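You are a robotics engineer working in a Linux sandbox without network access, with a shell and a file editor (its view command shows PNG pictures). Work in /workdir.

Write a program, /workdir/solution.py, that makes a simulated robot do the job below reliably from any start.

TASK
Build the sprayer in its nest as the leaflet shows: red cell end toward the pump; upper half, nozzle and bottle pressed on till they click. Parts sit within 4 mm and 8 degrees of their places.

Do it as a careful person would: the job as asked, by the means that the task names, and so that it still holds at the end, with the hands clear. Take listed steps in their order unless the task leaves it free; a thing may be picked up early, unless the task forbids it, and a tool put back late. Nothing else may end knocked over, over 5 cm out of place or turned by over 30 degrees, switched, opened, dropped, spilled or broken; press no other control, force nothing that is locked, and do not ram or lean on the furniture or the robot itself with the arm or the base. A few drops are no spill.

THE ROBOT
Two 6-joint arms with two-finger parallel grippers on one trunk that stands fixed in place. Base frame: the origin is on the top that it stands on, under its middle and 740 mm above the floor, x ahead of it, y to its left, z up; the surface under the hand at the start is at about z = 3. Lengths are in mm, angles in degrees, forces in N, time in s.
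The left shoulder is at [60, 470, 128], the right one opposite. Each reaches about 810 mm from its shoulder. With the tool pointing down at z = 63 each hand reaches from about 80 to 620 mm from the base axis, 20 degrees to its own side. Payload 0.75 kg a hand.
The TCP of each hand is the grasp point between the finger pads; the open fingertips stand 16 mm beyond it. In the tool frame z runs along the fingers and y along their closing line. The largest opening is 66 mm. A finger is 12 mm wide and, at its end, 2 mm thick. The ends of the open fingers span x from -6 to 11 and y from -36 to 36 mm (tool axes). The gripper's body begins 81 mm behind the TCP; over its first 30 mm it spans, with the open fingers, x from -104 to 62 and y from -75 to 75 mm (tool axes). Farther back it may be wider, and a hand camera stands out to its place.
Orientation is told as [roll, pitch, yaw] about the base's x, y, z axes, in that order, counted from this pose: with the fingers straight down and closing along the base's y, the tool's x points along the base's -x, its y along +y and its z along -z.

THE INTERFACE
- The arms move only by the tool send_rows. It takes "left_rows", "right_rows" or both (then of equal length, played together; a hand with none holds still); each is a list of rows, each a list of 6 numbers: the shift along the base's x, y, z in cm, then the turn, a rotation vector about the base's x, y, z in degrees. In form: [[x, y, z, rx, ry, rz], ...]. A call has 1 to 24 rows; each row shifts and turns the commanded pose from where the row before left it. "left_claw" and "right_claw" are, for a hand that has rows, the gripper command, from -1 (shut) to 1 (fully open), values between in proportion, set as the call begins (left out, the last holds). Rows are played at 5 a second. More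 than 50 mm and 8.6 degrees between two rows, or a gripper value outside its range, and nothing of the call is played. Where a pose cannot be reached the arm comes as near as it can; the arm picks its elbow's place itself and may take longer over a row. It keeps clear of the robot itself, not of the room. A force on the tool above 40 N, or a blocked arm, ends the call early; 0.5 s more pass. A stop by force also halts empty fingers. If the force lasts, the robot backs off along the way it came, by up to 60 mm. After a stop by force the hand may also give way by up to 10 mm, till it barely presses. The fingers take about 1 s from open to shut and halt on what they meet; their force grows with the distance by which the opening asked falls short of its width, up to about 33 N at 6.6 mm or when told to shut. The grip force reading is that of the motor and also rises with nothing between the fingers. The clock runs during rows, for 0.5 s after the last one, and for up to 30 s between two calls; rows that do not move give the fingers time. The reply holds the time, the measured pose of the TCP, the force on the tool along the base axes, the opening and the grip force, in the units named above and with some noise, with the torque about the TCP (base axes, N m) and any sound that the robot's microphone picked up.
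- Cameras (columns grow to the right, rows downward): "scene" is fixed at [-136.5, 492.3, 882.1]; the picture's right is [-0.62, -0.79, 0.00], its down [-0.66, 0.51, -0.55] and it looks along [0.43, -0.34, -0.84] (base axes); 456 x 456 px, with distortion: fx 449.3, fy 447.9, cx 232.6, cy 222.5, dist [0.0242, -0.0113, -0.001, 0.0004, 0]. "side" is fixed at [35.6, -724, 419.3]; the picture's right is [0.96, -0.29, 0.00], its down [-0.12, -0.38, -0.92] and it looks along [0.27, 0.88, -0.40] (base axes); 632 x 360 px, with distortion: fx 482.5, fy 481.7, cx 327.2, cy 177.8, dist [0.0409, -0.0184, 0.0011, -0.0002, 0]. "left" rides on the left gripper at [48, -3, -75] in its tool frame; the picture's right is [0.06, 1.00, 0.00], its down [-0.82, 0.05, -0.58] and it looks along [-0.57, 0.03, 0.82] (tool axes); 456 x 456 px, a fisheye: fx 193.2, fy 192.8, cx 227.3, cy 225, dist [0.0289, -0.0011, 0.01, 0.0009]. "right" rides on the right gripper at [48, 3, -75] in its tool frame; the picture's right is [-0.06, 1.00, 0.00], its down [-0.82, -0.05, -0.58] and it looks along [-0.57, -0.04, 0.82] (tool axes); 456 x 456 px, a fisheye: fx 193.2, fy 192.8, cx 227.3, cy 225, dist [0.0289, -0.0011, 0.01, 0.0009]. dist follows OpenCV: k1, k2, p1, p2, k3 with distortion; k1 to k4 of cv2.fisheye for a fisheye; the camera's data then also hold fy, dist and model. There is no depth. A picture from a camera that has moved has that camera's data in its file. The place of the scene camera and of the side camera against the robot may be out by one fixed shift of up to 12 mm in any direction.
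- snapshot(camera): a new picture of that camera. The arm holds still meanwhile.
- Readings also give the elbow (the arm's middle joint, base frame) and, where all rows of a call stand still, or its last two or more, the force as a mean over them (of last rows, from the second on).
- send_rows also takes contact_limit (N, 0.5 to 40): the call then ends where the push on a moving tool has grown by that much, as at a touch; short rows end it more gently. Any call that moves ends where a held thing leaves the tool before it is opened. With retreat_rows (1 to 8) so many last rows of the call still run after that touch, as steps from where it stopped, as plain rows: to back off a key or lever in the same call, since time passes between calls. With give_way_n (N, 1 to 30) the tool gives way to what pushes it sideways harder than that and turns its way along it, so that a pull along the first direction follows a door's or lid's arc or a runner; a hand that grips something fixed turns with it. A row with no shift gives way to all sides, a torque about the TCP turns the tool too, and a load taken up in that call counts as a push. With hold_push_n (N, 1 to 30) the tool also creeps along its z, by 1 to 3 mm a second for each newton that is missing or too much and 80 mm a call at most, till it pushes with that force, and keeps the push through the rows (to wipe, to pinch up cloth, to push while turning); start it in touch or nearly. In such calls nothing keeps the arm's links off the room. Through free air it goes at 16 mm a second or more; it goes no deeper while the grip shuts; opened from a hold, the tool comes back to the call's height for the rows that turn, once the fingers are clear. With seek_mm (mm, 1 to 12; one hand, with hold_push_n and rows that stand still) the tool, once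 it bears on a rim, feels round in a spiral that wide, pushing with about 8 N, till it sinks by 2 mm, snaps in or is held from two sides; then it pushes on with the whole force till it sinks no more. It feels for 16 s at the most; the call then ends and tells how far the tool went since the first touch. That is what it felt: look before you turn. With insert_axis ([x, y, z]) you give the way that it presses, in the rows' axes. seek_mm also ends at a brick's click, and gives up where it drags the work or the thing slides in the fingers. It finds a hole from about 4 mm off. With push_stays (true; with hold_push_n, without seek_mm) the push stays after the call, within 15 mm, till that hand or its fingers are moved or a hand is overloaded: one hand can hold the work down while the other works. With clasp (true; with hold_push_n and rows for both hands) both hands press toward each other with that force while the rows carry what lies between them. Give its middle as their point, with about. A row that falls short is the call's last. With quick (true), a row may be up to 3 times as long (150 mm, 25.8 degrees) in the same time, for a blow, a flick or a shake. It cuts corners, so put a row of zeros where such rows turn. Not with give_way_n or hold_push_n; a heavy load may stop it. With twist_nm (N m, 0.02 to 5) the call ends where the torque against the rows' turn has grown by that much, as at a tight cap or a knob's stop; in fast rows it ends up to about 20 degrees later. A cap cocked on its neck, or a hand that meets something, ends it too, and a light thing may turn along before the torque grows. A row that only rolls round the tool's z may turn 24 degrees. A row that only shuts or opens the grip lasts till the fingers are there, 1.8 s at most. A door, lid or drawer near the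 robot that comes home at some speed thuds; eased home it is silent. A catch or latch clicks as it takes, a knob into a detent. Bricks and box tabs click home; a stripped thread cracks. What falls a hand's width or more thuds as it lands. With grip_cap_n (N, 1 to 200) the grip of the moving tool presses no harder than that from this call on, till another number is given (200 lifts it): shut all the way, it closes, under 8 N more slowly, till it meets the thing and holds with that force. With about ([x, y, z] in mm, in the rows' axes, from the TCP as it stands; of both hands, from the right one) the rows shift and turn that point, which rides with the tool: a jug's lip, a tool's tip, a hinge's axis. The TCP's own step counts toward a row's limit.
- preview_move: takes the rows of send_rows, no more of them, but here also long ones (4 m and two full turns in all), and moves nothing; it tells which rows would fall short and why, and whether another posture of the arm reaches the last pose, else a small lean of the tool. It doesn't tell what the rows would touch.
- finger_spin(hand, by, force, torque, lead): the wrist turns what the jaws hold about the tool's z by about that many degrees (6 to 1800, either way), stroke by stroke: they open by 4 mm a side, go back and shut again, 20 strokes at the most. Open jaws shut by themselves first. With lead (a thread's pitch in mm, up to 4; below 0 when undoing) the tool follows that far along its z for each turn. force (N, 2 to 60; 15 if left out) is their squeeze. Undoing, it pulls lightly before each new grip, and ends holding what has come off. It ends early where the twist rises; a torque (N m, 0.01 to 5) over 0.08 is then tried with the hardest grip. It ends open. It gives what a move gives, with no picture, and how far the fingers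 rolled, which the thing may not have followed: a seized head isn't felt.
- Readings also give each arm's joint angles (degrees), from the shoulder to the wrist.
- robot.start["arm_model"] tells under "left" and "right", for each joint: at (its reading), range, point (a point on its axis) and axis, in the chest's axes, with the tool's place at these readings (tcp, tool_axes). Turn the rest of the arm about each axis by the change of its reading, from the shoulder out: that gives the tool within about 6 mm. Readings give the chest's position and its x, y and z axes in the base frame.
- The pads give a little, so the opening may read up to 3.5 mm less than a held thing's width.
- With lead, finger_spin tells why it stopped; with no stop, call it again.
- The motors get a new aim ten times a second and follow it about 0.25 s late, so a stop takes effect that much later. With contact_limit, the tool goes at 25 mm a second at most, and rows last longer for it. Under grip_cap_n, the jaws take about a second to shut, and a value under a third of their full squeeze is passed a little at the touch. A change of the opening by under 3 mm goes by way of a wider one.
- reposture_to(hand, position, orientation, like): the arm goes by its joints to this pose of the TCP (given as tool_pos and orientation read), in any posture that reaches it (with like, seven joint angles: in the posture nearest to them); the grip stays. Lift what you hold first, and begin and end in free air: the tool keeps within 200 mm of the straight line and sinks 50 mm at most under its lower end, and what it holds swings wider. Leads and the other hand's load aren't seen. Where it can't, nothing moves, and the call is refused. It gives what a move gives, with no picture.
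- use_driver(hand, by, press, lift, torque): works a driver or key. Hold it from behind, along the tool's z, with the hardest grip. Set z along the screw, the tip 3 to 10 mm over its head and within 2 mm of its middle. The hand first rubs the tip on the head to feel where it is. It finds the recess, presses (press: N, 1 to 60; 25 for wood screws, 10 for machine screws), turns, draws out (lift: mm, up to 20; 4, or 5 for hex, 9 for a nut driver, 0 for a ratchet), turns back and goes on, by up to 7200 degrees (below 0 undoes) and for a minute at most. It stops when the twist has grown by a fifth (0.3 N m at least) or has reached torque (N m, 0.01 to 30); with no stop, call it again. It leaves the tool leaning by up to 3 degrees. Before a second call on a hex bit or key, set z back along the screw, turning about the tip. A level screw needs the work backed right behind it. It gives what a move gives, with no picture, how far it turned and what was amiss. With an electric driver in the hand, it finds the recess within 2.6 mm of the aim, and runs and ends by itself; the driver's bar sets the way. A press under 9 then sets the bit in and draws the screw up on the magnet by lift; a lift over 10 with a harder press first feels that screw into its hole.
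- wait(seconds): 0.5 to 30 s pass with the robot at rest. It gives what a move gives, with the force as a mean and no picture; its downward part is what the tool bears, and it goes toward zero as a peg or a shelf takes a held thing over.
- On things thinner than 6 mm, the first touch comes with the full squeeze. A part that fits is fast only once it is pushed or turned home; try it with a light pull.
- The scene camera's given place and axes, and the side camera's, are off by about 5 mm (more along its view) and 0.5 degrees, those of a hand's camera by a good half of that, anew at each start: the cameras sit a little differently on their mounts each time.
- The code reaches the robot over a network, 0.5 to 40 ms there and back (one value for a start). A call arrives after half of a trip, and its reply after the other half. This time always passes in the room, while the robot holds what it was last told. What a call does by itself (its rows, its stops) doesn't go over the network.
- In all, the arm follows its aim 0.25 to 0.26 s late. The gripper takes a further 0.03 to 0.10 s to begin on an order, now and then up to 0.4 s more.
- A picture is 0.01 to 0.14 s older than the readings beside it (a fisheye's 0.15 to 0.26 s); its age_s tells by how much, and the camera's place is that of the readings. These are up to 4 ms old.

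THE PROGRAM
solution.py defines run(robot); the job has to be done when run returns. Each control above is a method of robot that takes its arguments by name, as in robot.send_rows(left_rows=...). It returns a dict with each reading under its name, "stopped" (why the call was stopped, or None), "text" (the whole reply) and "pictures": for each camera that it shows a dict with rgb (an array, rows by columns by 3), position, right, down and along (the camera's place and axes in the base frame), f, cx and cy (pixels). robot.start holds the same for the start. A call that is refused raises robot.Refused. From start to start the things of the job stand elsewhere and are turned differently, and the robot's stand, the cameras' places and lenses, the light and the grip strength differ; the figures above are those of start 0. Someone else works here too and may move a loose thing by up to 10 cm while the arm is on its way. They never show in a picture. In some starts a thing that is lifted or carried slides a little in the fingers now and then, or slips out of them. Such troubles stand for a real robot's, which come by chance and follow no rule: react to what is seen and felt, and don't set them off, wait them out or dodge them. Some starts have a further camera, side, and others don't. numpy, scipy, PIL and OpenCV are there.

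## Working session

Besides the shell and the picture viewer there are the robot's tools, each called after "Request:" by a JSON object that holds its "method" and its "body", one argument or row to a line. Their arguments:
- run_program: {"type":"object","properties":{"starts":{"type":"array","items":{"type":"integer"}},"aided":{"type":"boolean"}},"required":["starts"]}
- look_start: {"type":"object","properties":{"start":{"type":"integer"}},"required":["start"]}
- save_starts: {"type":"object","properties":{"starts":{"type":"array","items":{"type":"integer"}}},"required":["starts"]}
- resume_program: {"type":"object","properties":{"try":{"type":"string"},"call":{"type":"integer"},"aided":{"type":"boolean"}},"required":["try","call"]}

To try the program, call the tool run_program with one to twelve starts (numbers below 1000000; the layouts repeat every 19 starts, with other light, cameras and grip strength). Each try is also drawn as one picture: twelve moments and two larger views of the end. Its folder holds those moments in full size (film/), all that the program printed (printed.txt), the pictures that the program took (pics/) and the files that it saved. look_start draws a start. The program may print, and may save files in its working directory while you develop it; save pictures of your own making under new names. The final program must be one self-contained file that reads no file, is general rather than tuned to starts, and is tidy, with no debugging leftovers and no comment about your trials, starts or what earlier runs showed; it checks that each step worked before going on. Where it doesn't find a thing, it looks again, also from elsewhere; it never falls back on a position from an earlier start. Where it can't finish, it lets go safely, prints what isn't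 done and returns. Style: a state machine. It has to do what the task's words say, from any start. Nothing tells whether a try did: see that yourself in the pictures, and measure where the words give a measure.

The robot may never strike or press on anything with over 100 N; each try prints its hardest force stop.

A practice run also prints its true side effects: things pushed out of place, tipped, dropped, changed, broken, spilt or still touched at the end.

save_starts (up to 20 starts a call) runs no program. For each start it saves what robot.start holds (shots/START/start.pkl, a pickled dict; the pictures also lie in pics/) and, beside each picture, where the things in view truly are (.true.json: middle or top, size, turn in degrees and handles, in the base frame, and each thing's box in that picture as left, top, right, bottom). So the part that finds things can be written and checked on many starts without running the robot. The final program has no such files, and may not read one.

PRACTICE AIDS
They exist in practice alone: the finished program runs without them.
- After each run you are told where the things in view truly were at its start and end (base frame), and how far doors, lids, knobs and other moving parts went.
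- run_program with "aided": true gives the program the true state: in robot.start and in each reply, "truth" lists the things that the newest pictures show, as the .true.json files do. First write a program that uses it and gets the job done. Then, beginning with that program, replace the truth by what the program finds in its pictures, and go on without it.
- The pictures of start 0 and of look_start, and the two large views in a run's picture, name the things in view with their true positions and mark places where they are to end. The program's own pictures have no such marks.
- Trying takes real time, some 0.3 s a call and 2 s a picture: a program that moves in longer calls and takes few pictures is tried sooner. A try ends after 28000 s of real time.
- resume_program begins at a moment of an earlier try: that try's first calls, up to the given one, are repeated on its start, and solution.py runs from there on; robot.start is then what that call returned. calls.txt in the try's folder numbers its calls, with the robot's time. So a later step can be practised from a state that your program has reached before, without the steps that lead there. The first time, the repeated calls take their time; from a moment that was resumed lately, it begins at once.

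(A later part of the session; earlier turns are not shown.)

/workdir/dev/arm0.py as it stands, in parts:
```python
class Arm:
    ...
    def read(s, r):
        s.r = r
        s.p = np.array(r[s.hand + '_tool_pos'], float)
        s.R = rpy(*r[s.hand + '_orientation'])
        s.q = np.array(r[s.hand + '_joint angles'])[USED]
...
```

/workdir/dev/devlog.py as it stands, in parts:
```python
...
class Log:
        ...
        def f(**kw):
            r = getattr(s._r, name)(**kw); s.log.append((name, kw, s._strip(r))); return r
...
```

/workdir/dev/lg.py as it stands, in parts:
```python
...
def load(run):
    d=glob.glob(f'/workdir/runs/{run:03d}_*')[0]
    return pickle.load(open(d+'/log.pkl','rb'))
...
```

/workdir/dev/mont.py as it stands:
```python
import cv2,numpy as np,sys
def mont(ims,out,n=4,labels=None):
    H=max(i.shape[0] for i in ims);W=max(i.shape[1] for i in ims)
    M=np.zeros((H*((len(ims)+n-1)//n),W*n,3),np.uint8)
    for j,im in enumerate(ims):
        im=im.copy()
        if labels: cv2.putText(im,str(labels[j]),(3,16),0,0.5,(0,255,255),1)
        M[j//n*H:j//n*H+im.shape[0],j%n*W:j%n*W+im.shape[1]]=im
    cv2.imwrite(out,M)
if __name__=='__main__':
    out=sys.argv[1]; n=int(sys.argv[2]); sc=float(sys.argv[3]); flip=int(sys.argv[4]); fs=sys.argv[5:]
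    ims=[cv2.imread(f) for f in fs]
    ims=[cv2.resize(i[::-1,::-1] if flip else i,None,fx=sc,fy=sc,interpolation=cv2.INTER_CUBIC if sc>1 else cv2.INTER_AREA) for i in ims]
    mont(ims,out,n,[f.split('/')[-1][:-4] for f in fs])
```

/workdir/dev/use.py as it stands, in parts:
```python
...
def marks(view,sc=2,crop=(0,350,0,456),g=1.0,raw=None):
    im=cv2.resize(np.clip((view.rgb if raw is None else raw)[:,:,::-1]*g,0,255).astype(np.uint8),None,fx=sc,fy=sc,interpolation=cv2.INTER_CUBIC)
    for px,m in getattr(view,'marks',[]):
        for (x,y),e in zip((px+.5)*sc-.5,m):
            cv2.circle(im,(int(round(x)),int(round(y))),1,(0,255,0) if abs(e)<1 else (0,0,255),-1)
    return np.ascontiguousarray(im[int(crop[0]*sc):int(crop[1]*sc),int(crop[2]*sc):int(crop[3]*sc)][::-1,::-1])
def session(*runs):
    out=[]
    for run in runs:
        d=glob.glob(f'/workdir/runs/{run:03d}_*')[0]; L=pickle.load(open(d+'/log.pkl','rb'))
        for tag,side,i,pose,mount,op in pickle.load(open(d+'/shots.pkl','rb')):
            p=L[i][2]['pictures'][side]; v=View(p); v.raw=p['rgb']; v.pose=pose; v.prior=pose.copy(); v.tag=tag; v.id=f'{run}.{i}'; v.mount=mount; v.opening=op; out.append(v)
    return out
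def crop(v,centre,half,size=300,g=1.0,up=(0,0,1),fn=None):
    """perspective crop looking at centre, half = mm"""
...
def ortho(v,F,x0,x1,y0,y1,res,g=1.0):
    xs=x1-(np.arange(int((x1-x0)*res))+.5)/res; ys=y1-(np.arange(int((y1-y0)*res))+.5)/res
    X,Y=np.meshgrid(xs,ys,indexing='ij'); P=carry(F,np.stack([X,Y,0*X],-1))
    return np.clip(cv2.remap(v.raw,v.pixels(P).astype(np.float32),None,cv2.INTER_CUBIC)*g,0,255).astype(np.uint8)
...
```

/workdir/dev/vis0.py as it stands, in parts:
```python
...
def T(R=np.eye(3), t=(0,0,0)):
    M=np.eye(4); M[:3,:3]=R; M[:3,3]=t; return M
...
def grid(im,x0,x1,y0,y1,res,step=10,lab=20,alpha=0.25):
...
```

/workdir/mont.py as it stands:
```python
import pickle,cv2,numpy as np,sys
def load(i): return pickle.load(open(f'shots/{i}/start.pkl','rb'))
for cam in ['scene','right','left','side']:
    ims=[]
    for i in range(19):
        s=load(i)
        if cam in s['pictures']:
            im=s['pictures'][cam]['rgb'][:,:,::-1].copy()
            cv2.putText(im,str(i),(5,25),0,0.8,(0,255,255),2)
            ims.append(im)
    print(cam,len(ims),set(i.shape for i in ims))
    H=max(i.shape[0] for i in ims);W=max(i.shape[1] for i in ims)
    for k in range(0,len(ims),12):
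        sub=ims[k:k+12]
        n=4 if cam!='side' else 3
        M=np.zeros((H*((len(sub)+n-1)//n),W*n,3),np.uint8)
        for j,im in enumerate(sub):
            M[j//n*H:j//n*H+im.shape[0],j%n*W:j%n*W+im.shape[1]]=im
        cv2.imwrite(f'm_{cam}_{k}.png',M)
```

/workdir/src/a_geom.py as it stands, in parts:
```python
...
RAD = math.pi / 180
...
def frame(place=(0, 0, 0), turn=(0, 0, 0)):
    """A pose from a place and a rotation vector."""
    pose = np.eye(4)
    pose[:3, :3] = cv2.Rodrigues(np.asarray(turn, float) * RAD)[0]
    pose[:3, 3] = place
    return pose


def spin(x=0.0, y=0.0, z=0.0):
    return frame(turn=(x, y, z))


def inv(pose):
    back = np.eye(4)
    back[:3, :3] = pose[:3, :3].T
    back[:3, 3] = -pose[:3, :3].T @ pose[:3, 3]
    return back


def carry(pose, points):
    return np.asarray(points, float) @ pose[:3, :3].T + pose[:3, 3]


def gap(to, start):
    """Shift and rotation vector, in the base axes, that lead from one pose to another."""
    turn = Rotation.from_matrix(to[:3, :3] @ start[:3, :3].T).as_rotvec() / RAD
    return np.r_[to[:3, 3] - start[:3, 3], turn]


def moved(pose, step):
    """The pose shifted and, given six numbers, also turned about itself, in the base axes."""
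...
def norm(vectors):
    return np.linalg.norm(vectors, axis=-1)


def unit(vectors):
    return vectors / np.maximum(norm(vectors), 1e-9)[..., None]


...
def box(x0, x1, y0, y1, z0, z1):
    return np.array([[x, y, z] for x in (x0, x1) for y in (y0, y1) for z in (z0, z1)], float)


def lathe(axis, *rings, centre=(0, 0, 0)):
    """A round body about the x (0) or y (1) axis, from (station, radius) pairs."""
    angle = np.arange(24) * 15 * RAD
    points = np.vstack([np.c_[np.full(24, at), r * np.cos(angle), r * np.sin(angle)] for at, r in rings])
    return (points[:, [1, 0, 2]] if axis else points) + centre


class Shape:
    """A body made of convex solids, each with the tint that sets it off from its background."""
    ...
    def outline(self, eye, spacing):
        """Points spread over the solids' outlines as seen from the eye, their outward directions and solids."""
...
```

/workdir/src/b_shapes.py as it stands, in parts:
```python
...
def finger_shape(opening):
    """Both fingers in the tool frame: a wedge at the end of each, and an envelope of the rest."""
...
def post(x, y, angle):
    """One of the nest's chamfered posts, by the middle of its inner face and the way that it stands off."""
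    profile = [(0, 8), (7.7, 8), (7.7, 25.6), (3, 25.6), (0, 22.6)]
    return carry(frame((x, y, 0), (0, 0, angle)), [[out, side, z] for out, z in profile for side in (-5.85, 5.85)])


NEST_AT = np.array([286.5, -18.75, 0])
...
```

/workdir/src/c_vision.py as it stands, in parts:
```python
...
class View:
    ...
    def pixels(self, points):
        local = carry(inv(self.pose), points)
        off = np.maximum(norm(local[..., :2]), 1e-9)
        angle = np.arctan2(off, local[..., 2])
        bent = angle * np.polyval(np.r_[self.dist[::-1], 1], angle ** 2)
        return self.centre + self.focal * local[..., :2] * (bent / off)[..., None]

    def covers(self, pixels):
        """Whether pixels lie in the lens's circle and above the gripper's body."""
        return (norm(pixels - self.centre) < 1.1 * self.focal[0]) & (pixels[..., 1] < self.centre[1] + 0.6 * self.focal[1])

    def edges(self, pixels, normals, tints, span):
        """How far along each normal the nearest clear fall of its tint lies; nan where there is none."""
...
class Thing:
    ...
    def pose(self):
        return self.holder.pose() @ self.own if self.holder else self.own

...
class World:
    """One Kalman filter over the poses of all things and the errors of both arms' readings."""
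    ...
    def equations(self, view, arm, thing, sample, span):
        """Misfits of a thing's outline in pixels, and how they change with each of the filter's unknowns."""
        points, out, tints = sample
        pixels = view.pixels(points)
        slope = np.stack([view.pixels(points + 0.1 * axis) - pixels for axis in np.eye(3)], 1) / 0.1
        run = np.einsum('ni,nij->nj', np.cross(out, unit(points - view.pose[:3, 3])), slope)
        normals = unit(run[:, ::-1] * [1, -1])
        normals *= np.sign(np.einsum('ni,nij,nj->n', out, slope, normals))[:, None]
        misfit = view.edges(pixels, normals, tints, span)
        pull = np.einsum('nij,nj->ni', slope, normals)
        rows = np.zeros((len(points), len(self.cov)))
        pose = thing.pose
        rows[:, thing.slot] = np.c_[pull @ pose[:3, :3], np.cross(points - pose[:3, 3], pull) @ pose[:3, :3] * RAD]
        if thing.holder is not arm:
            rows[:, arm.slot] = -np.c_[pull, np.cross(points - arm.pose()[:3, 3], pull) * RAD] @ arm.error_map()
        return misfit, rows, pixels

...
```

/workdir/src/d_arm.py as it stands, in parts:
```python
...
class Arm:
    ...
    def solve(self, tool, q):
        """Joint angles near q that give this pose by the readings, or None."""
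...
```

View /workdir/v.png

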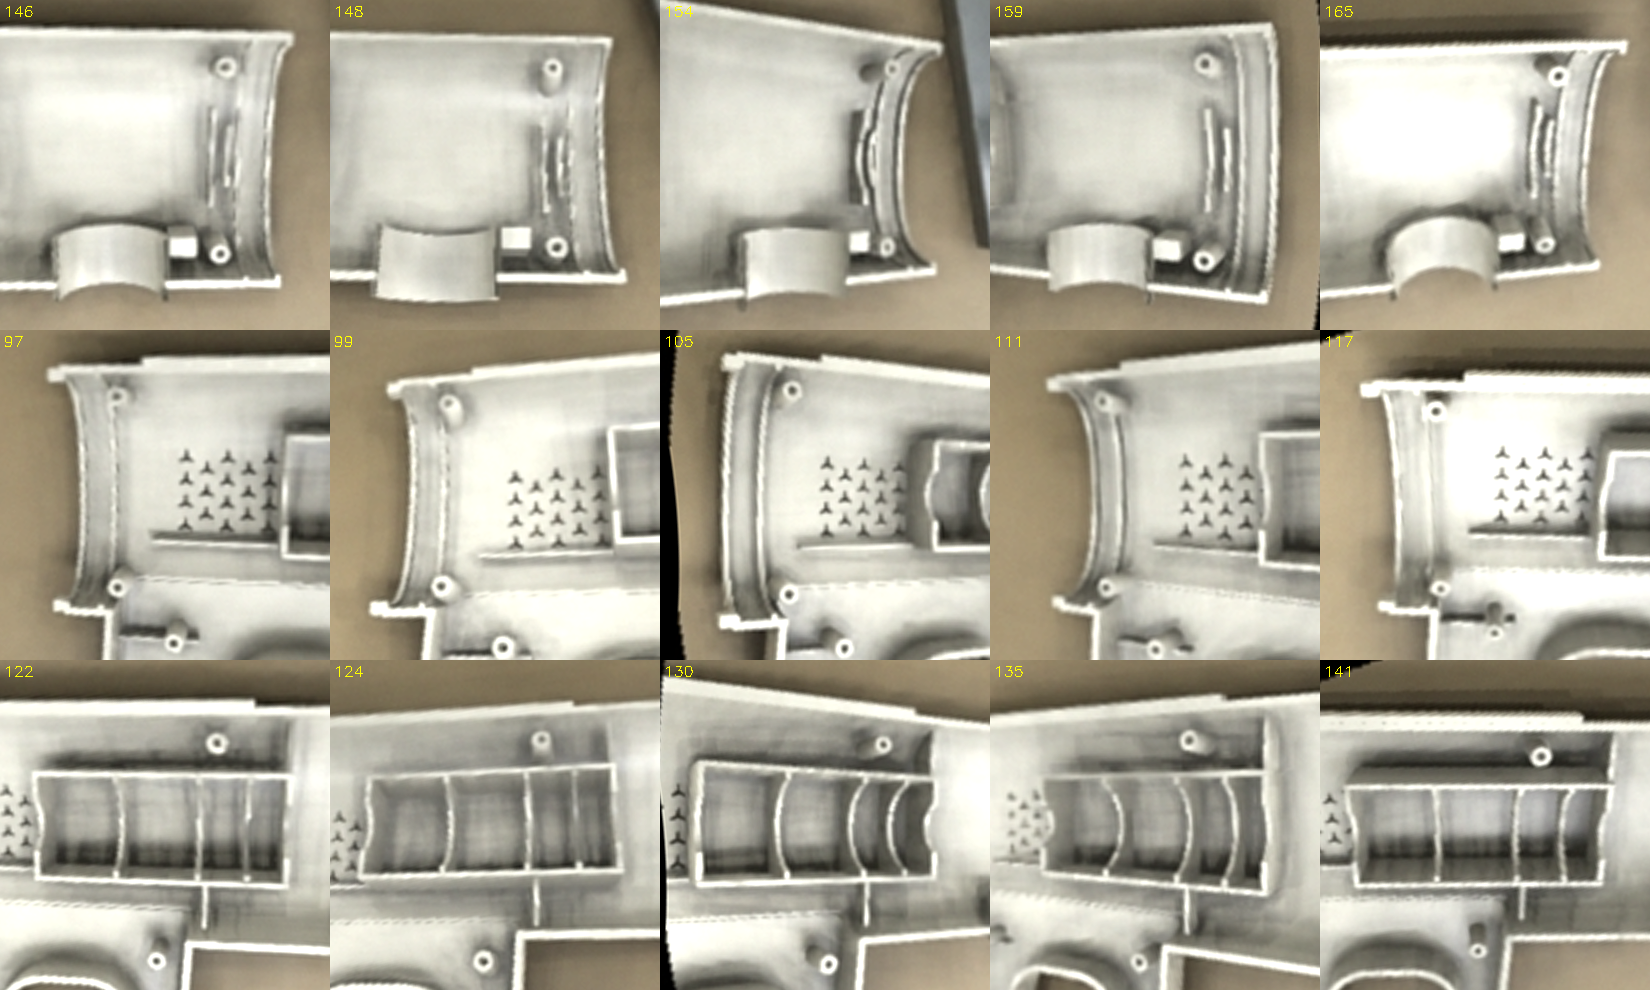

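```bash
cd /workdir/dev; cat > t.py <<'E'
from use import *
V=session(10,12)
ims=[];lab=[]
for tag,c,h,n in (('nozzle',(334,-327,15),22,6),('collar',(230,-261,20),25,6),('bottle',(239,-322,24),62,4),('cell',(267,-75,15),32,1),('pump',(142,-83,12),52,1)):
    S=[v for v in V if v.tag==tag and not(tag=='collar' and v.id[:2]=='10')]
    for v in S[:n-1]+S[-1:]: ims.append(crop(v,c,h,250,1.3)); lab.append(v.id)
mont(ims,'../v.png',6,lab)
E
python3 t.py
```

```text
(no output)
```

View /workdir/v.png

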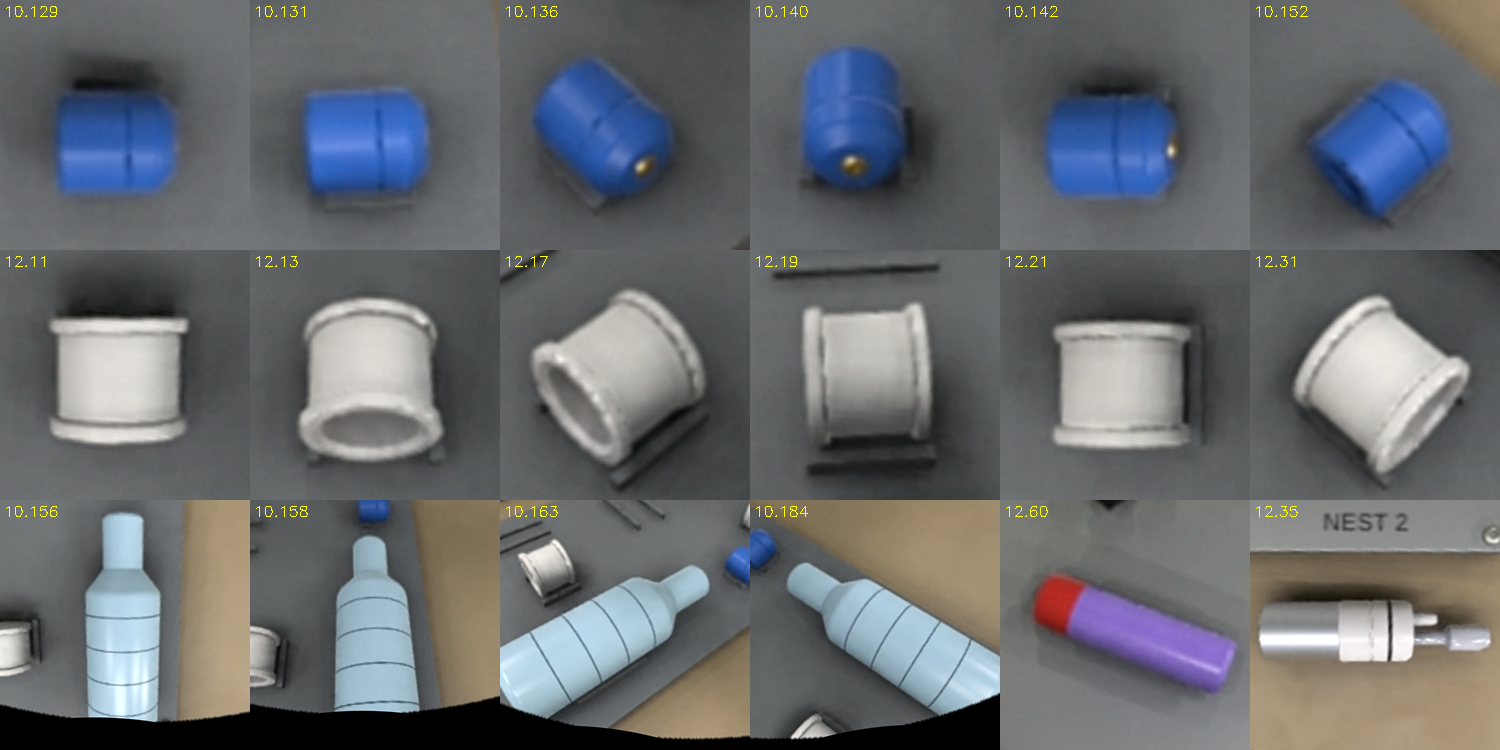

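```bash
cd /workdir/dev; cat > ba2.py <<'E'
from use import *
class T0:
    holder=None
    def __init__(s,shape): s.shape=shape
def fingerthing(v):
    t=T0(finger_shape(v.opening)); t.holder=True; return t
def bundle(views,model,th,free,spans,camsig=(1.2,0.4),thsig=3.0,verbose=True,use=None):
    """model(th) -> list of (solids, pose)"""
    th=dict(th); th0=dict(th); w=World()
    for v in views:
        if not hasattr(v,'ft'): v.ft=fingerthing(v)
    for span in spans:
        objs=model(th); things=[T0(Shape(*s)) for s,p in objs]; wp=lambda o:[carry(p,np.vstack([V for _,V in s])) for s,p in o]; A=wp(objs)
        fr=free if span<=4 else [k for k in free if k[0]=='@']
        dA=[wp(model({**th,k:th[k]+0.02})) for k in fr]; n=len(fr); N=n+6*len(views); H=np.zeros((N,N)); g=np.zeros(N); R=[]
        for vi,v in enumerate(views):
            poses={t:o[1] for t,o in zip(things,objs)}; poses[v.ft]=v.pose@inv(v.mount); idx=np.r_[np.arange(n),n+6*vi+np.arange(6)]; v.marks=[]; v.pts=[]
            for ti,t in enumerate(things):
                if use and not use(v,ti): continue
                P,out,tints=w.outline(v,t,poses)
                if len(P)<5: continue
                a,b,sh=[x[t.shows] for x in t.shape.last]
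                px=v.pixels(P); slope=np.stack([v.pixels(P+0.1*ax)-px for ax in np.eye(3)],1)/0.1
                run=np.einsum('ni,nij->nj',np.cross(out,unit(P-v.pose[:3,3])),slope); nr=unit(run[:,::-1]*[1,-1]); nr*=np.sign(np.einsum('ni,nij,nj->n',out,slope,nr))[:,None]
                r=v.edges(px,nr,tints,span); pull=np.einsum('nij,nj->ni',slope,nr); v.marks.append((px,r)); v.pts.append(P)
                J=np.zeros((len(P),n+6))
                for j in range(n): D=(dA[j][ti]-A[ti])/0.02; J[:,j]=((D[a]*(1-sh[:,None])+D[b]*sh[:,None])*pull).sum(1)
                J[:,n:]=-np.c_[pull,np.cross(P-v.pose[:3,3],pull)*RAD]
                R.append(np.c_[r,np.full(len(r),ti)]); r=np.nan_to_num(r,nan=1e3); sg=max(0.35,span/4); wt=(1+(r/sg)**2)**-1.5/sg**2*0.5
                H[np.ix_(idx,idx)]+=J.T@(J*wt[:,None]); g[idx]+=J.T@(wt*r)
            W=np.repeat(1/np.square(camsig),3); H[idx[n:],idx[n:]]+=W; g[idx[n:]]+=W*gap(v.prior,v.pose)
        for j,k in enumerate(fr): sg=10 if k[0]=='@' else thsig; H[j,j]+=1/sg**2; g[j]+=(th0[k]-th[k])/sg**2
        d=np.linalg.solve(H,g)
        for j,k in enumerate(fr): th[k]+=d[j]
        for vi,v in enumerate(views): v.pose=moved(v.pose,d[n+6*vi:n+6*vi+6])
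    R=np.vstack(R); sd=np.sqrt(np.diag(np.linalg.inv(H)))
    if verbose:
        for ti in range(len(things)):
            r=R[R[:,1]==ti,0]
            if len(r): print('obj',ti,'n',len(r),'med',np.nanmedian(np.abs(r)).round(2),'inl',(np.abs(r)<1).mean().round(2),end=' | ')
        print(); print(', '.join(f'{k}={th[k]:.2f}'+('' if sd[j]<0.3 else f'(±{sd[j]:.1f})') for j,k in enumerate(fr)))
    return th
def P6(t,n): return frame([t.get('@'+n+k,0) for k in 'xyz'],[0,0,t.get('@'+n+'w',0)])@spin(t.get('@'+n+'u',0),t.get('@'+n+'v',0))
NESTS=[(tint,pts-NEST_AT) for tint,pts in [('grey', box(176.7, 396.3, -138.3, 100.8, 0, 8)),
    ('dark', box(200.7, 294.4, 45.3, 69.0, 8, 13.4)), ('dark', box(219.7, 294.4, -9.7, -2.9, 8, 13.4)),
    ('dark', post(376.5, 70.2, 0)), ('dark', post(376.5, -100.7, 0)), ('dark', post(312.6, -104.7, 180)),
    ('dark', post(280.6, -16.15, -90)), ('dark', post(206.6, 78.8, 90)), ('dark', post(193.6, 41.1, 180))]]
E
cat > halves.py <<'E'
from ba2 import *
OUT=[(-30,88.5),(-85,91.7),(-143,95.3),(-147,91),(-147,33),(-144,21),(-136,12),(-123,8.5),(-75,5),(-30,2)]
INN=[(-30,53),(-60,54.3),(-120,57.5),(-130,53),(-132.5,41),(-129,32),(-122,26),(-110,23),(-75,20.5),(-30,18)]
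def half(t,up=1,tint='white'):
    S=[]
    ang=np.radians(np.linspace(0,180,11)); c,s=np.cos(ang),np.sin(ang); e=2/t['n']
    u=np.sign(c)*np.abs(c)**e; v=np.abs(s)**e
    for i in range(10):
        S.append([[(t['a']-w)*u[k],y,-(t['b']-w)*v[k]] for k in (i,i+1) for w in (0,2.5) for y in (-t['l'],t['l'])])
    def bar(ps,ns):
        S.append([np.r_[p-n*r,-z] for p,n in zip(ps,ns) for r,z in ((0,0),(t['r0'],t['h1']),(t['r'],t['h']))])
    O=np.array(OUT,float); I=np.array(INN,float); N=unit(O-I)
    O=O+N*np.array([t[f'o{i}'] for i in range(10)])[:,None]; I=I+N*np.array([t[f'i{i}'] for i in range(10)])[:,None]
    for i in range(9): bar([O[i],O[i+1],I[i],I[i+1]],[N[i],N[i+1],-N[i],-N[i+1]])
    x=t['web']
    for ps in ([(-30,70),(-30,10),(x,10),(x,70)],):
        S.append([[a,b,-z] for a,b in ps for z in (0,t['h1'])]+[[-30,70,-t['h']],[-30,10,-t['h']],[x+t['r'],10,-t['h']],[x+t['r'],70,-t['h']]])
    for y0,sg,k in ((I[0,1]+1,-1,'c0'),(I[9,1]+0.5,1,'c1')):
        S.append([[a,b,-z] for a,b in ((x,y0),(x-t[k],y0),(x,y0+sg*t[k])) for z in (0,t['h1'])])
    S.append(box(t['a']-2,t['a']+t['rw'],t['ry0'],t['ry1'],-t['rh'],0))
    return [(tint,np.array(V,float)*[1,1,up]) for V in S]
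th=dict(n=2.8,a=31,b=20,l=100,h=14,h1=7,r0=0.8,r=5,web=-42.5,c0=7,c1=7,rw=2,ry0=-12,ry1=79,rh=4,**{f'{c}{i}':0 for c in 'oi' for i in range(10)})
shape_keys=list(th)
C=frame((172,238,0),(0,0,-11))@frame((57.5,0.5,20)); U=frame((493,312,0),(0,0,-67))@frame((57.5,0.5,0))
for n,M,w in (('l',C,-11),('u',U,-67)): th.update({'@'+n+k:x for k,x in zip('xyzuvw',[*M[:3,3],0,2 if n=='l' else 0,w])})
def model(t): return [(half(t),P6(t,'l')),(half(t,-1),P6(t,'u')),(NESTS,frame(NEST_AT))]
if __name__=='__main__':
    V=[v for v in session(12) if v.tag in('lower','upper')]
    use=lambda v,i:i==2 or i==(v.tag=='upper')
    th=bundle(V,model,th,[k for k in th if k not in('@uz','@uu','@uv')],[10,8,6,5,4,4,3,3,3,2.5,2.5,2,2,2],use=use)
    pickle.dump((th,{v.id:v.pose for v in V}),open('halves.pkl','wb'))
    D={v.id:v for v in V}
    mont([marks(D[f'12.{i}'],1.7,(0,260,0,456),1.3) for i in (71,177,197,215)],'../v.png',2)
E
time python3 halves.py
```

```text
obj 0 n 3754 med 0.18 inl 0.88 | obj 1 n 1982 med 0.18 inl 0.92 | obj 2 n 1642 med 0.33 inl 0.67 | 
n=2.60, a=30.93, b=18.40, l=99.71, h=12.14, h1=3.62(±0.8), r0=-0.20, r=1.02, web=-43.04, c0=6.34(±0.6), c1=7.39(±0.3), rw=1.53, ry0=-11.64(±0.3), ry1=79.44(±0.4), rh=3.36(±0.3), o0=0.19, o1=0.62, o2=1.10, o3=5.20(±0.4), o4=2.83, o5=1.09, o6=0.20, o7=0.50, o8=-0.07, o9=-0.19, i0=0.22(±0.6), i1=2.49, i2=1.91, i3=5.74(±0.4), i4=2.48, i5=2.04, i6=2.87, i7=1.55, i8=0.07, i9=-0.49, @lx=229.91, @ly=227.36, @lz=21.36, @lu=-0.13, @lv=-2.35, @lw=-11.19, @ux=516.80(±0.3), @uy=258.13(±0.4), @uw=-66.63
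real	0m6.478s
user	0m10.527s
sys	0m0.486s
```

View /workdir/v.png

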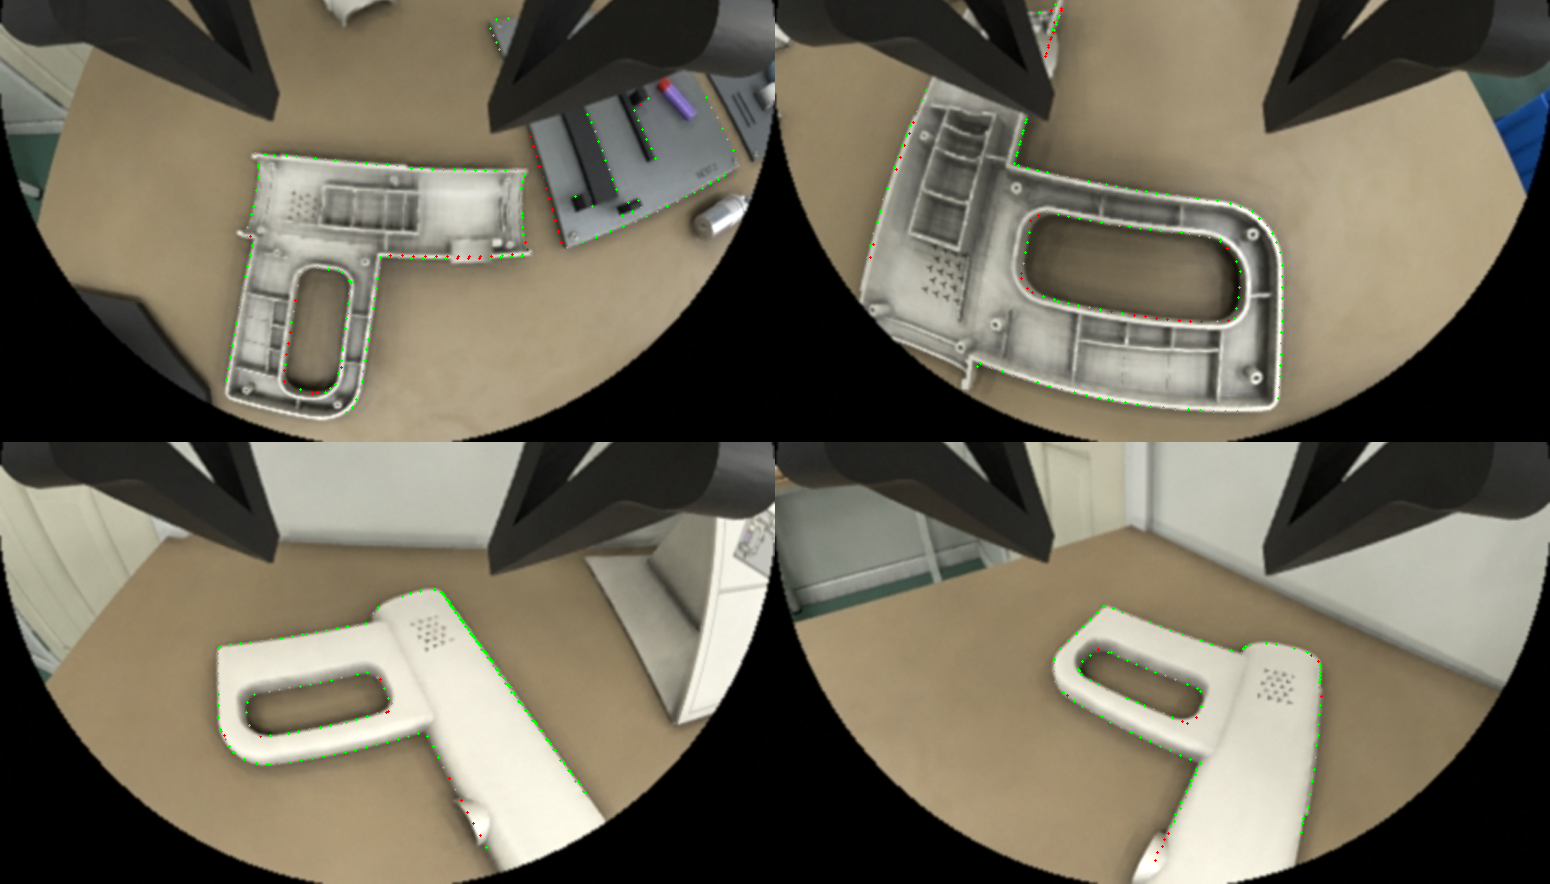

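```bash
cd /workdir/dev; cat > small.py <<'E'
from ba2 import *
OUTA=[0,0,180,-90,90,180]
def nest(t):
    def post(x,y,a): return carry(frame((x,y,0),(0,0,a)),[[o,s,z] for o,z in [(0,8),(t['pt'],8),(t['pt'],t['ph']),(3,t['ph']),(0,t['ph']-3)] for s in (-t['pw'],t['pw'])])
    return [('grey',box(t['x0'],t['x1'],t['y0'],t['y1'],t['z0'],8)),('dark',box(t['ax0'],t['ax1'],t['ay0'],t['ay1'],8,t['ah'])),('dark',box(t['bx0'],t['bx1'],t['by0'],t['by1'],8,t['ah']))]+[('dark',post(t[f'p{i}x'],t[f'p{i}y'],OUTA[i])) for i in range(6)]
def tray(t): return [('grey',box(t['tx0'],t['tx1'],t['ty0'],t['ty1'],t['tz0'],6))]
def oval(a,b,n,*ys):
    ang=np.arange(28)*2*np.pi/28; c,s=np.cos(ang),np.sin(ang)
    return np.vstack([np.c_[a*np.sign(c)*np.abs(c)**(2/n),np.full(28,y),b*np.sign(s)*np.abs(s)**(2/n)] for y in ys])
def muzzle(t): return [('white',oval(t['a'],t['b'],t['n'],-t['t'],t['t'])),('white',lathe(1,(-t['t'],t['sr']),(t['sl']+1,t['sr']),(t['sl'],t['sr']-1)))]
def panel(t): return [('white',oval(t['a'],t['b'],t['n'],-t['t2'],t['t2']))]
def nozzle(t): return [('blue',lathe(1,(10,t['nr']),(t['n1'],t['nr']),(t['n2'],t['nr2']),(t['n3'],1.5)))]
def collar(t): return [('white',lathe(0,(-t['cl'],t['cr']),(t['cl'],t['cr'])))]+[('white',lathe(0,(s*t['cl'],t['cf']),(s*t['cl2'],t['cf']))) for s in (-1,1)]
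def bottle(t): return [('white',lathe(0,(-54.5,t['br']-2),(-51,t['br']),(t['b1'],t['br']),(t['b2'],t['bn']))),('white',lathe(0,(t['b2'],t['bn']),(t['b3']-1.5,t['bn']),(t['b3'],t['bn']-1.2)))]
def cell(t): return [('cell',lathe(0,(-t['el'],t['er']),(t['el'],t['er'])))]
th=dict(x0=176.7,x1=396.3,y0=-138.3,y1=100.8,z0=5,ax0=200.7,ax1=294.4,ay0=45.3,ay1=69,ah=13.4,bx0=219.7,bx1=294.4,by0=-9.7,by1=-2.9,pt=7.7,ph=25.6,pw=5.85,
  tx0=172,tx1=440.5,ty0=-353.6,ty1=-175,tz0=4,a=27.5,b=16.5,n=2.8,t=3,t2=3,sr=4,sl=-11,nr=9,n1=-6,n2=-9.5,nr2=6,n3=-10.5,cl=11,cl2=8.5,cr=12,cf=13.5,br=18,b1=18,b2=30,bn=9.5,b3=54.5,el=25,er=7.2)
for i,(x,y) in enumerate([(376.5,70.2),(376.5,-100.7),(312.6,-104.7),(280.6,-16.15),(206.6,78.8),(193.6,41.1)]): th[f'p{i}x']=x; th[f'p{i}y']=y
for n,p in dict(m=(395,-297,23),s=(395,-224,23),n=(334,-327,15),c=(230,-261,20),b=(239,-322,24),e=(267,-75,15)).items():
    th.update({'@'+n+k:x for k,x in zip('xyzw',[*p,23 if n=='e' else 0])})
    if n in 'ms': th['@'+n+'u']=0; th['@'+n+'v']=0
def model(t): return [(nest(t),np.eye(4)),(tray(t),np.eye(4))]+[(f(t),P6(t,n)) for f,n in ((muzzle,'m'),(panel,'s'),(nozzle,'n'),(collar,'c'),(bottle,'b'),(cell,'e'))]
if __name__=='__main__':
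    V=[v for v in session(10,12) if v.tag not in('lower','upper')]
    th=bundle(V,model,th,list(th),[5,4,4,3,3,3,2.5,2.5,2,2,2,2],camsig=(2,0.6),thsig=1.5)
    pickle.dump((th,{v.id:v.pose for v in V}),open('small.pkl','wb'))
    D={v.id:v for v in V}
    mont([marks(D[i],1.7,(0,260,0,456),1.3) for i in ('10.16','10.113','12.17','12.60')],'../v.png',2)
E
time python3 small.py
```

```text
obj 0 n 3692 med 0.16 inl 0.93 | obj 1 n 2831 med 0.13 inl 0.96 | obj 2 n 1896 med 0.16 inl 0.82 | obj 3 n 2071 med 0.16 inl 0.78 | obj 4 n 1470 med 0.26 inl 0.88 | obj 5 n 3585 med 0.26 inl 0.73 | obj 6 n 1333 med 0.11 inl 0.87 | obj 7 n 1765 med 0.28 inl 0.89 | 
x0=173.80, x1=393.90, y0=-139.72, y1=100.60(±0.4), z0=7.19, ax0=198.53(±0.3), ax1=291.77, ay0=44.43(±0.4), ay1=68.25(±0.4), ah=13.69, bx0=217.74(±0.3), bx1=291.59, by0=-10.45(±0.3), by1=-3.69(±0.3), pt=6.96, ph=26.20, pw=5.59, tx0=169.33, tx1=438.12(±0.3), ty0=-353.58(±0.3), ty1=-174.33, tz0=3.37, a=28.12, b=16.77, n=2.45, t=2.40, t2=2.97, sr=3.84, sl=-10.73, nr=8.40, n1=-6.59, n2=-9.70, nr2=5.74, n3=-10.18, cl=11.30, cl2=8.27, cr=12.22, cf=13.15, br=18.01, b1=18.42, b2=30.25, bn=9.34, b3=53.43, el=24.02, er=6.81, p0x=374.20(±0.4), p0y=69.48(±0.5), p1x=373.83, p1y=-101.49, p2x=309.43, p2y=-105.46, p3x=277.94, p3y=-17.38(±0.3), p4x=204.23(±0.3), p4y=78.24(±0.4), p5x=190.91(±0.3), p5y=40.11(±0.4), @mx=393.07, @my=-296.01, @mz=23.89, @mw=-0.02, @mu=-0.13, @mv=-0.05, @sx=393.30, @sy=-222.86, @sz=23.68, @sw=-0.06, @su=-0.07, @sv=-0.28, @nx=332.41, @ny=-325.70, @nz=15.77, @nw=-0.23, @cx=228.85, @cy=-260.15, @cz=20.45, @cw=0.11, @bx=237.99, @by=-321.09, @bz=24.92, @bw=-0.07, @ex=265.26, @ey=-74.73, @ez=16.08, @ew=23.37
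real	0m11.095s
user	0m17.837s
sys	0m0.779s
```

View /workdir/v.png

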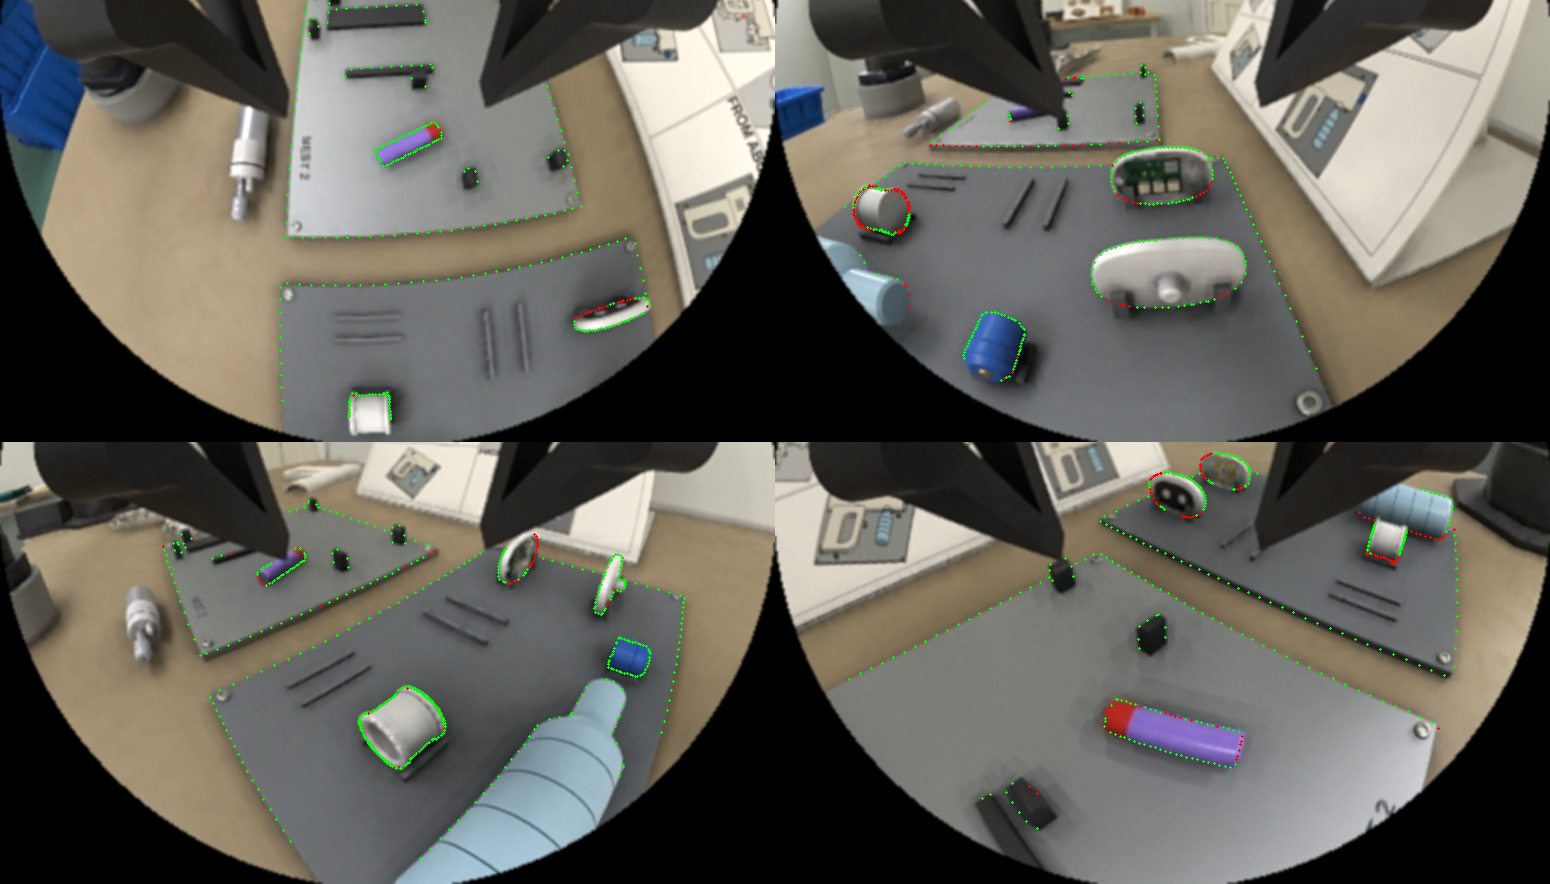

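```bash
cd /workdir/dev; python3 - <<'E'
s=open('ba2.py').read()
s=s.replace("use=None):","use=None,sig={}):").replace("sg=10 if k[0]=='@' else thsig;","sg=sig.get(k,10 if k[0]=='@' else thsig);")
open('ba2.py','w').write(s)
s=open('small.py').read()
s=s.replace("[('grey',box(t['x0'],t['x1'],t['y0'],t['y1'],t['z0'],8)),","[('grey',box(t['x0'],t['x1'],t['y0'],t['y1'],0,8)),('',box(t['x0']-2,t['x1']+2,t['y0']-2,t['y1']+2,0,1)),")
s=s.replace("t['tz0'],6))]","0,6)),('',box(t['tx0']-2,t['tx1']+2,t['ty0']-2,t['ty1']+2,0,1))]").replace("z0=5,","").replace("tz0=4,","")
s=s.replace("camsig=(2,0.6),thsig=1.5)","camsig=(3,0.8),thsig=1.5,sig={'@'+n+k:0.15 for n in 'mncbe' for k in 'xy'})")
open('small.py','w').write(s)
E
python3 small.py
```

```text
obj 0 n 3306 med 0.16 inl 0.83 | obj 1 n 2446 med 0.14 inl 0.95 | obj 2 n 1895 med 0.16 inl 0.81 | obj 3 n 2003 med 0.17 inl 0.76 | obj 4 n 1462 med 0.26 inl 0.87 | obj 5 n 3608 med 0.26 inl 0.73 | obj 6 n 1337 med 0.12 inl 0.86 | obj 7 n 1541 med 0.29 inl 0.88 | 
x0=174.99, x1=395.40, y0=-139.66, y1=100.50(±0.3), ax0=199.59, ax1=293.17, ay0=44.79(±0.3), ay1=68.39, ah=13.35, bx0=218.80, bx1=292.94, by0=-10.26, by1=-3.73, pt=7.07, ph=25.81, pw=5.64, tx0=170.63, tx1=439.72, ty0=-354.59, ty1=-175.28, a=28.15, b=16.78, n=2.46, t=2.42, t2=2.97, sr=3.86, sl=-10.74, nr=8.43, n1=-6.69, n2=-9.77, nr2=5.62, n3=-10.13, cl=11.33, cl2=8.28, cr=12.24, cf=13.15, br=18.06, b1=18.81, b2=30.37, bn=9.39, b3=53.81, el=24.14, er=6.91, p0x=375.84, p0y=69.74(±0.3), p1x=375.53, p1y=-101.68, p2x=311.00, p2y=-105.76, p3x=279.33, p3y=-17.26, p4x=205.27, p4y=78.59(±0.3), p5x=192.03, p5y=40.32(±0.3), @mx=394.88, @my=-297.02, @mz=23.56, @mw=-0.05, @mu=-0.12, @mv=-0.14, @sx=395.07, @sy=-223.64, @sz=23.38, @sw=-0.08, @su=-0.12, @sv=-0.32, @nx=334.02, @ny=-326.83, @nz=15.39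, @nw=-0.28, @cx=230.14, @cy=-261.00, @cz=20.08, @cw=0.12, @bx=239.06, @by=-322.12, @bz=24.53, @bw=-0.11, @ex=266.75, @ey=-74.87, @ez=15.24, @ew=23.41
```

```bash
cd /workdir/dev; python3 - <<'E'
s=open('halves.py').read()
s=s.replace("    return [(tint,","""    a=np.radians(np.linspace(0,180,7))
    for i in range(6): S.append([[x,t['sy']+r*np.cos(a[k]),-r*np.sin(a[k])] for k in (i,i+1) for r in (t['sr'],t['sr']-1) for x in (t['sx'],-26)])
    return [(tint,""").replace("rh=4,","rh=4,sy=-57.5,sr=13.5,sx=-35,")
a=s.index("def model")
s=s[:a]+'''import small
ts=pickle.load(open('small.pkl','rb'))[0]; NS=small.nest(ts)
def model(t): return [(half(t),P6(t,'l')),(half(t,-1),P6(t,'u')),(NS,np.eye(4))]
if __name__=='__main__':
    use=lambda v,i:i==2 or i==(v.tag=='upper'); out={}
    for tag in ('lower','upper'):
        V=[v for v in session(12) if v.tag==tag]
        for v in V: v.prior=moved(v.prior,(-1.3,-0.6,0)); v.pose=v.prior.copy()
        t=bundle(V,model,th,[k for k in th if k[0]!='@' or k[1]==tag[0]],[10,8,6,5,4,4,3,3,3,2.5,2.5,2,2,2,2,2],use=use)
        out[tag]=(t,{v.id:v.pose for v in V})
    pickle.dump(out,open('halves.pkl','wb'))
'''
open('halves.py','w').write(s)
E
python3 halves.py; cat > t.py <<'E'
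from halves import *
t,P=pickle.load(open('halves.pkl','rb'))['lower']; V={v.id:v for v in session(12) if v.tag=='lower'}
for k in V: V[k].pose=P[k]
C=P6(t,'l')
for z in (0,):
    acc=0;ws=0
    x0,x1,y0,y1=-152,38,-104,104; res=6
    xs=x1-(np.arange(int((x1-x0)*res))+.5)/res; ys=y1-(np.arange(int((y1-y0)*res))+.5)/res; X,Y=np.meshgrid(xs,ys,indexing='ij'); Q=carry(C,np.stack([X,Y,0*X+z],-1))
    for v in V.values():
        px=v.pixels(Q); w=(v.covers(px)&(px[...,1]<200-0*X)|((np.abs(px[...,0]-227)<40)&(px[...,1]<260)&v.covers(px)))*1.0
        d=Q-v.pose[:3,3]; w=w*(-d[...,2]/norm(d))**20/norm(d)**4*1e8
        acc=acc+ortho(v,C@frame((0,0,z)),x0,x1,y0,y1,res,1.0)*w[...,None]; ws=ws+w[...,None]
    im=acc/np.maximum(ws,1e-9); im=np.clip((im-60)*2+2*(im-cv2.GaussianBlur(im,(0,0),5)),0,255).astype(np.uint8)
    cv2.imwrite('../v.png',grid(im,x0,x1,y0,y1,res,10,10,0.15))
E
python3 t.py
```

```text
obj 0 n 3750 med 0.17 inl 0.89 | obj 2 n 1222 med 0.21 inl 0.77 | 
n=2.47, a=31.10, b=17.72, l=99.75, h=18.07(±0.4), h1=0.95(±0.5), r0=0.28, r=7.13(±0.3), web=-43.14, c0=6.02(±0.7), c1=7.45(±0.4), rw=1.57, ry0=-11.70, ry1=79.59(±0.3), rh=3.44(±0.5), sy=-58.77, sr=14.03, sx=-34.48, o0=0.67, o1=1.29, o2=1.82, o3=6.82(±0.7), o4=3.55, o5=1.51, o6=0.87, o7=0.63, o8=0.01, o9=-0.16, i0=0.19(±0.7), i1=2.57, i2=1.89, i3=5.12(±0.4), i4=2.87(±0.4), i5=2.49, i6=2.87(±0.3), i7=1.06, i8=-0.08, i9=-0.82(±0.3), @lx=228.83, @ly=226.61, @lz=20.67, @lu=-0.09, @lv=-2.46, @lw=-11.22
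obj 1 n 2126 med 0.16 inl 0.94 | obj 2 n 137 med 0.27 inl 0.74 | 
n=2.74, a=30.79, b=18.77(±0.3), l=99.82, h=12.54(±0.5), h1=10.77(±0.4), r0=0.17, r=1.33(±0.5), web=-42.80, c0=6.11(±0.9), c1=7.34(±0.6), rw=-0.60, ry0=-12.74(±0.9), ry1=79.67(±1.4), rh=7.69(±0.5), sy=-57.97, sr=14.02, sx=-34.53, o0=-0.12(±0.3), o1=0.39(±0.3), o2=0.84(±0.5), o3=4.91(±0.8), o4=2.86(±0.4), o5=1.10(±0.3), o6=0.27(±0.3), o7=0.45, o8=-0.21, o9=-0.21, i0=-0.27(±0.9), i1=2.51, i2=2.01, i3=5.30(±0.6), i4=3.41(±0.5), i5=2.84(±0.4), i6=2.91(±0.4), i7=1.72, i8=0.36, i9=-0.39(±0.5), @ux=515.73(±0.4), @uy=256.91(±0.4), @uz=-1.09(±0.5), @uu=0.09, @uv=-0.37, @uw=-66.69
```

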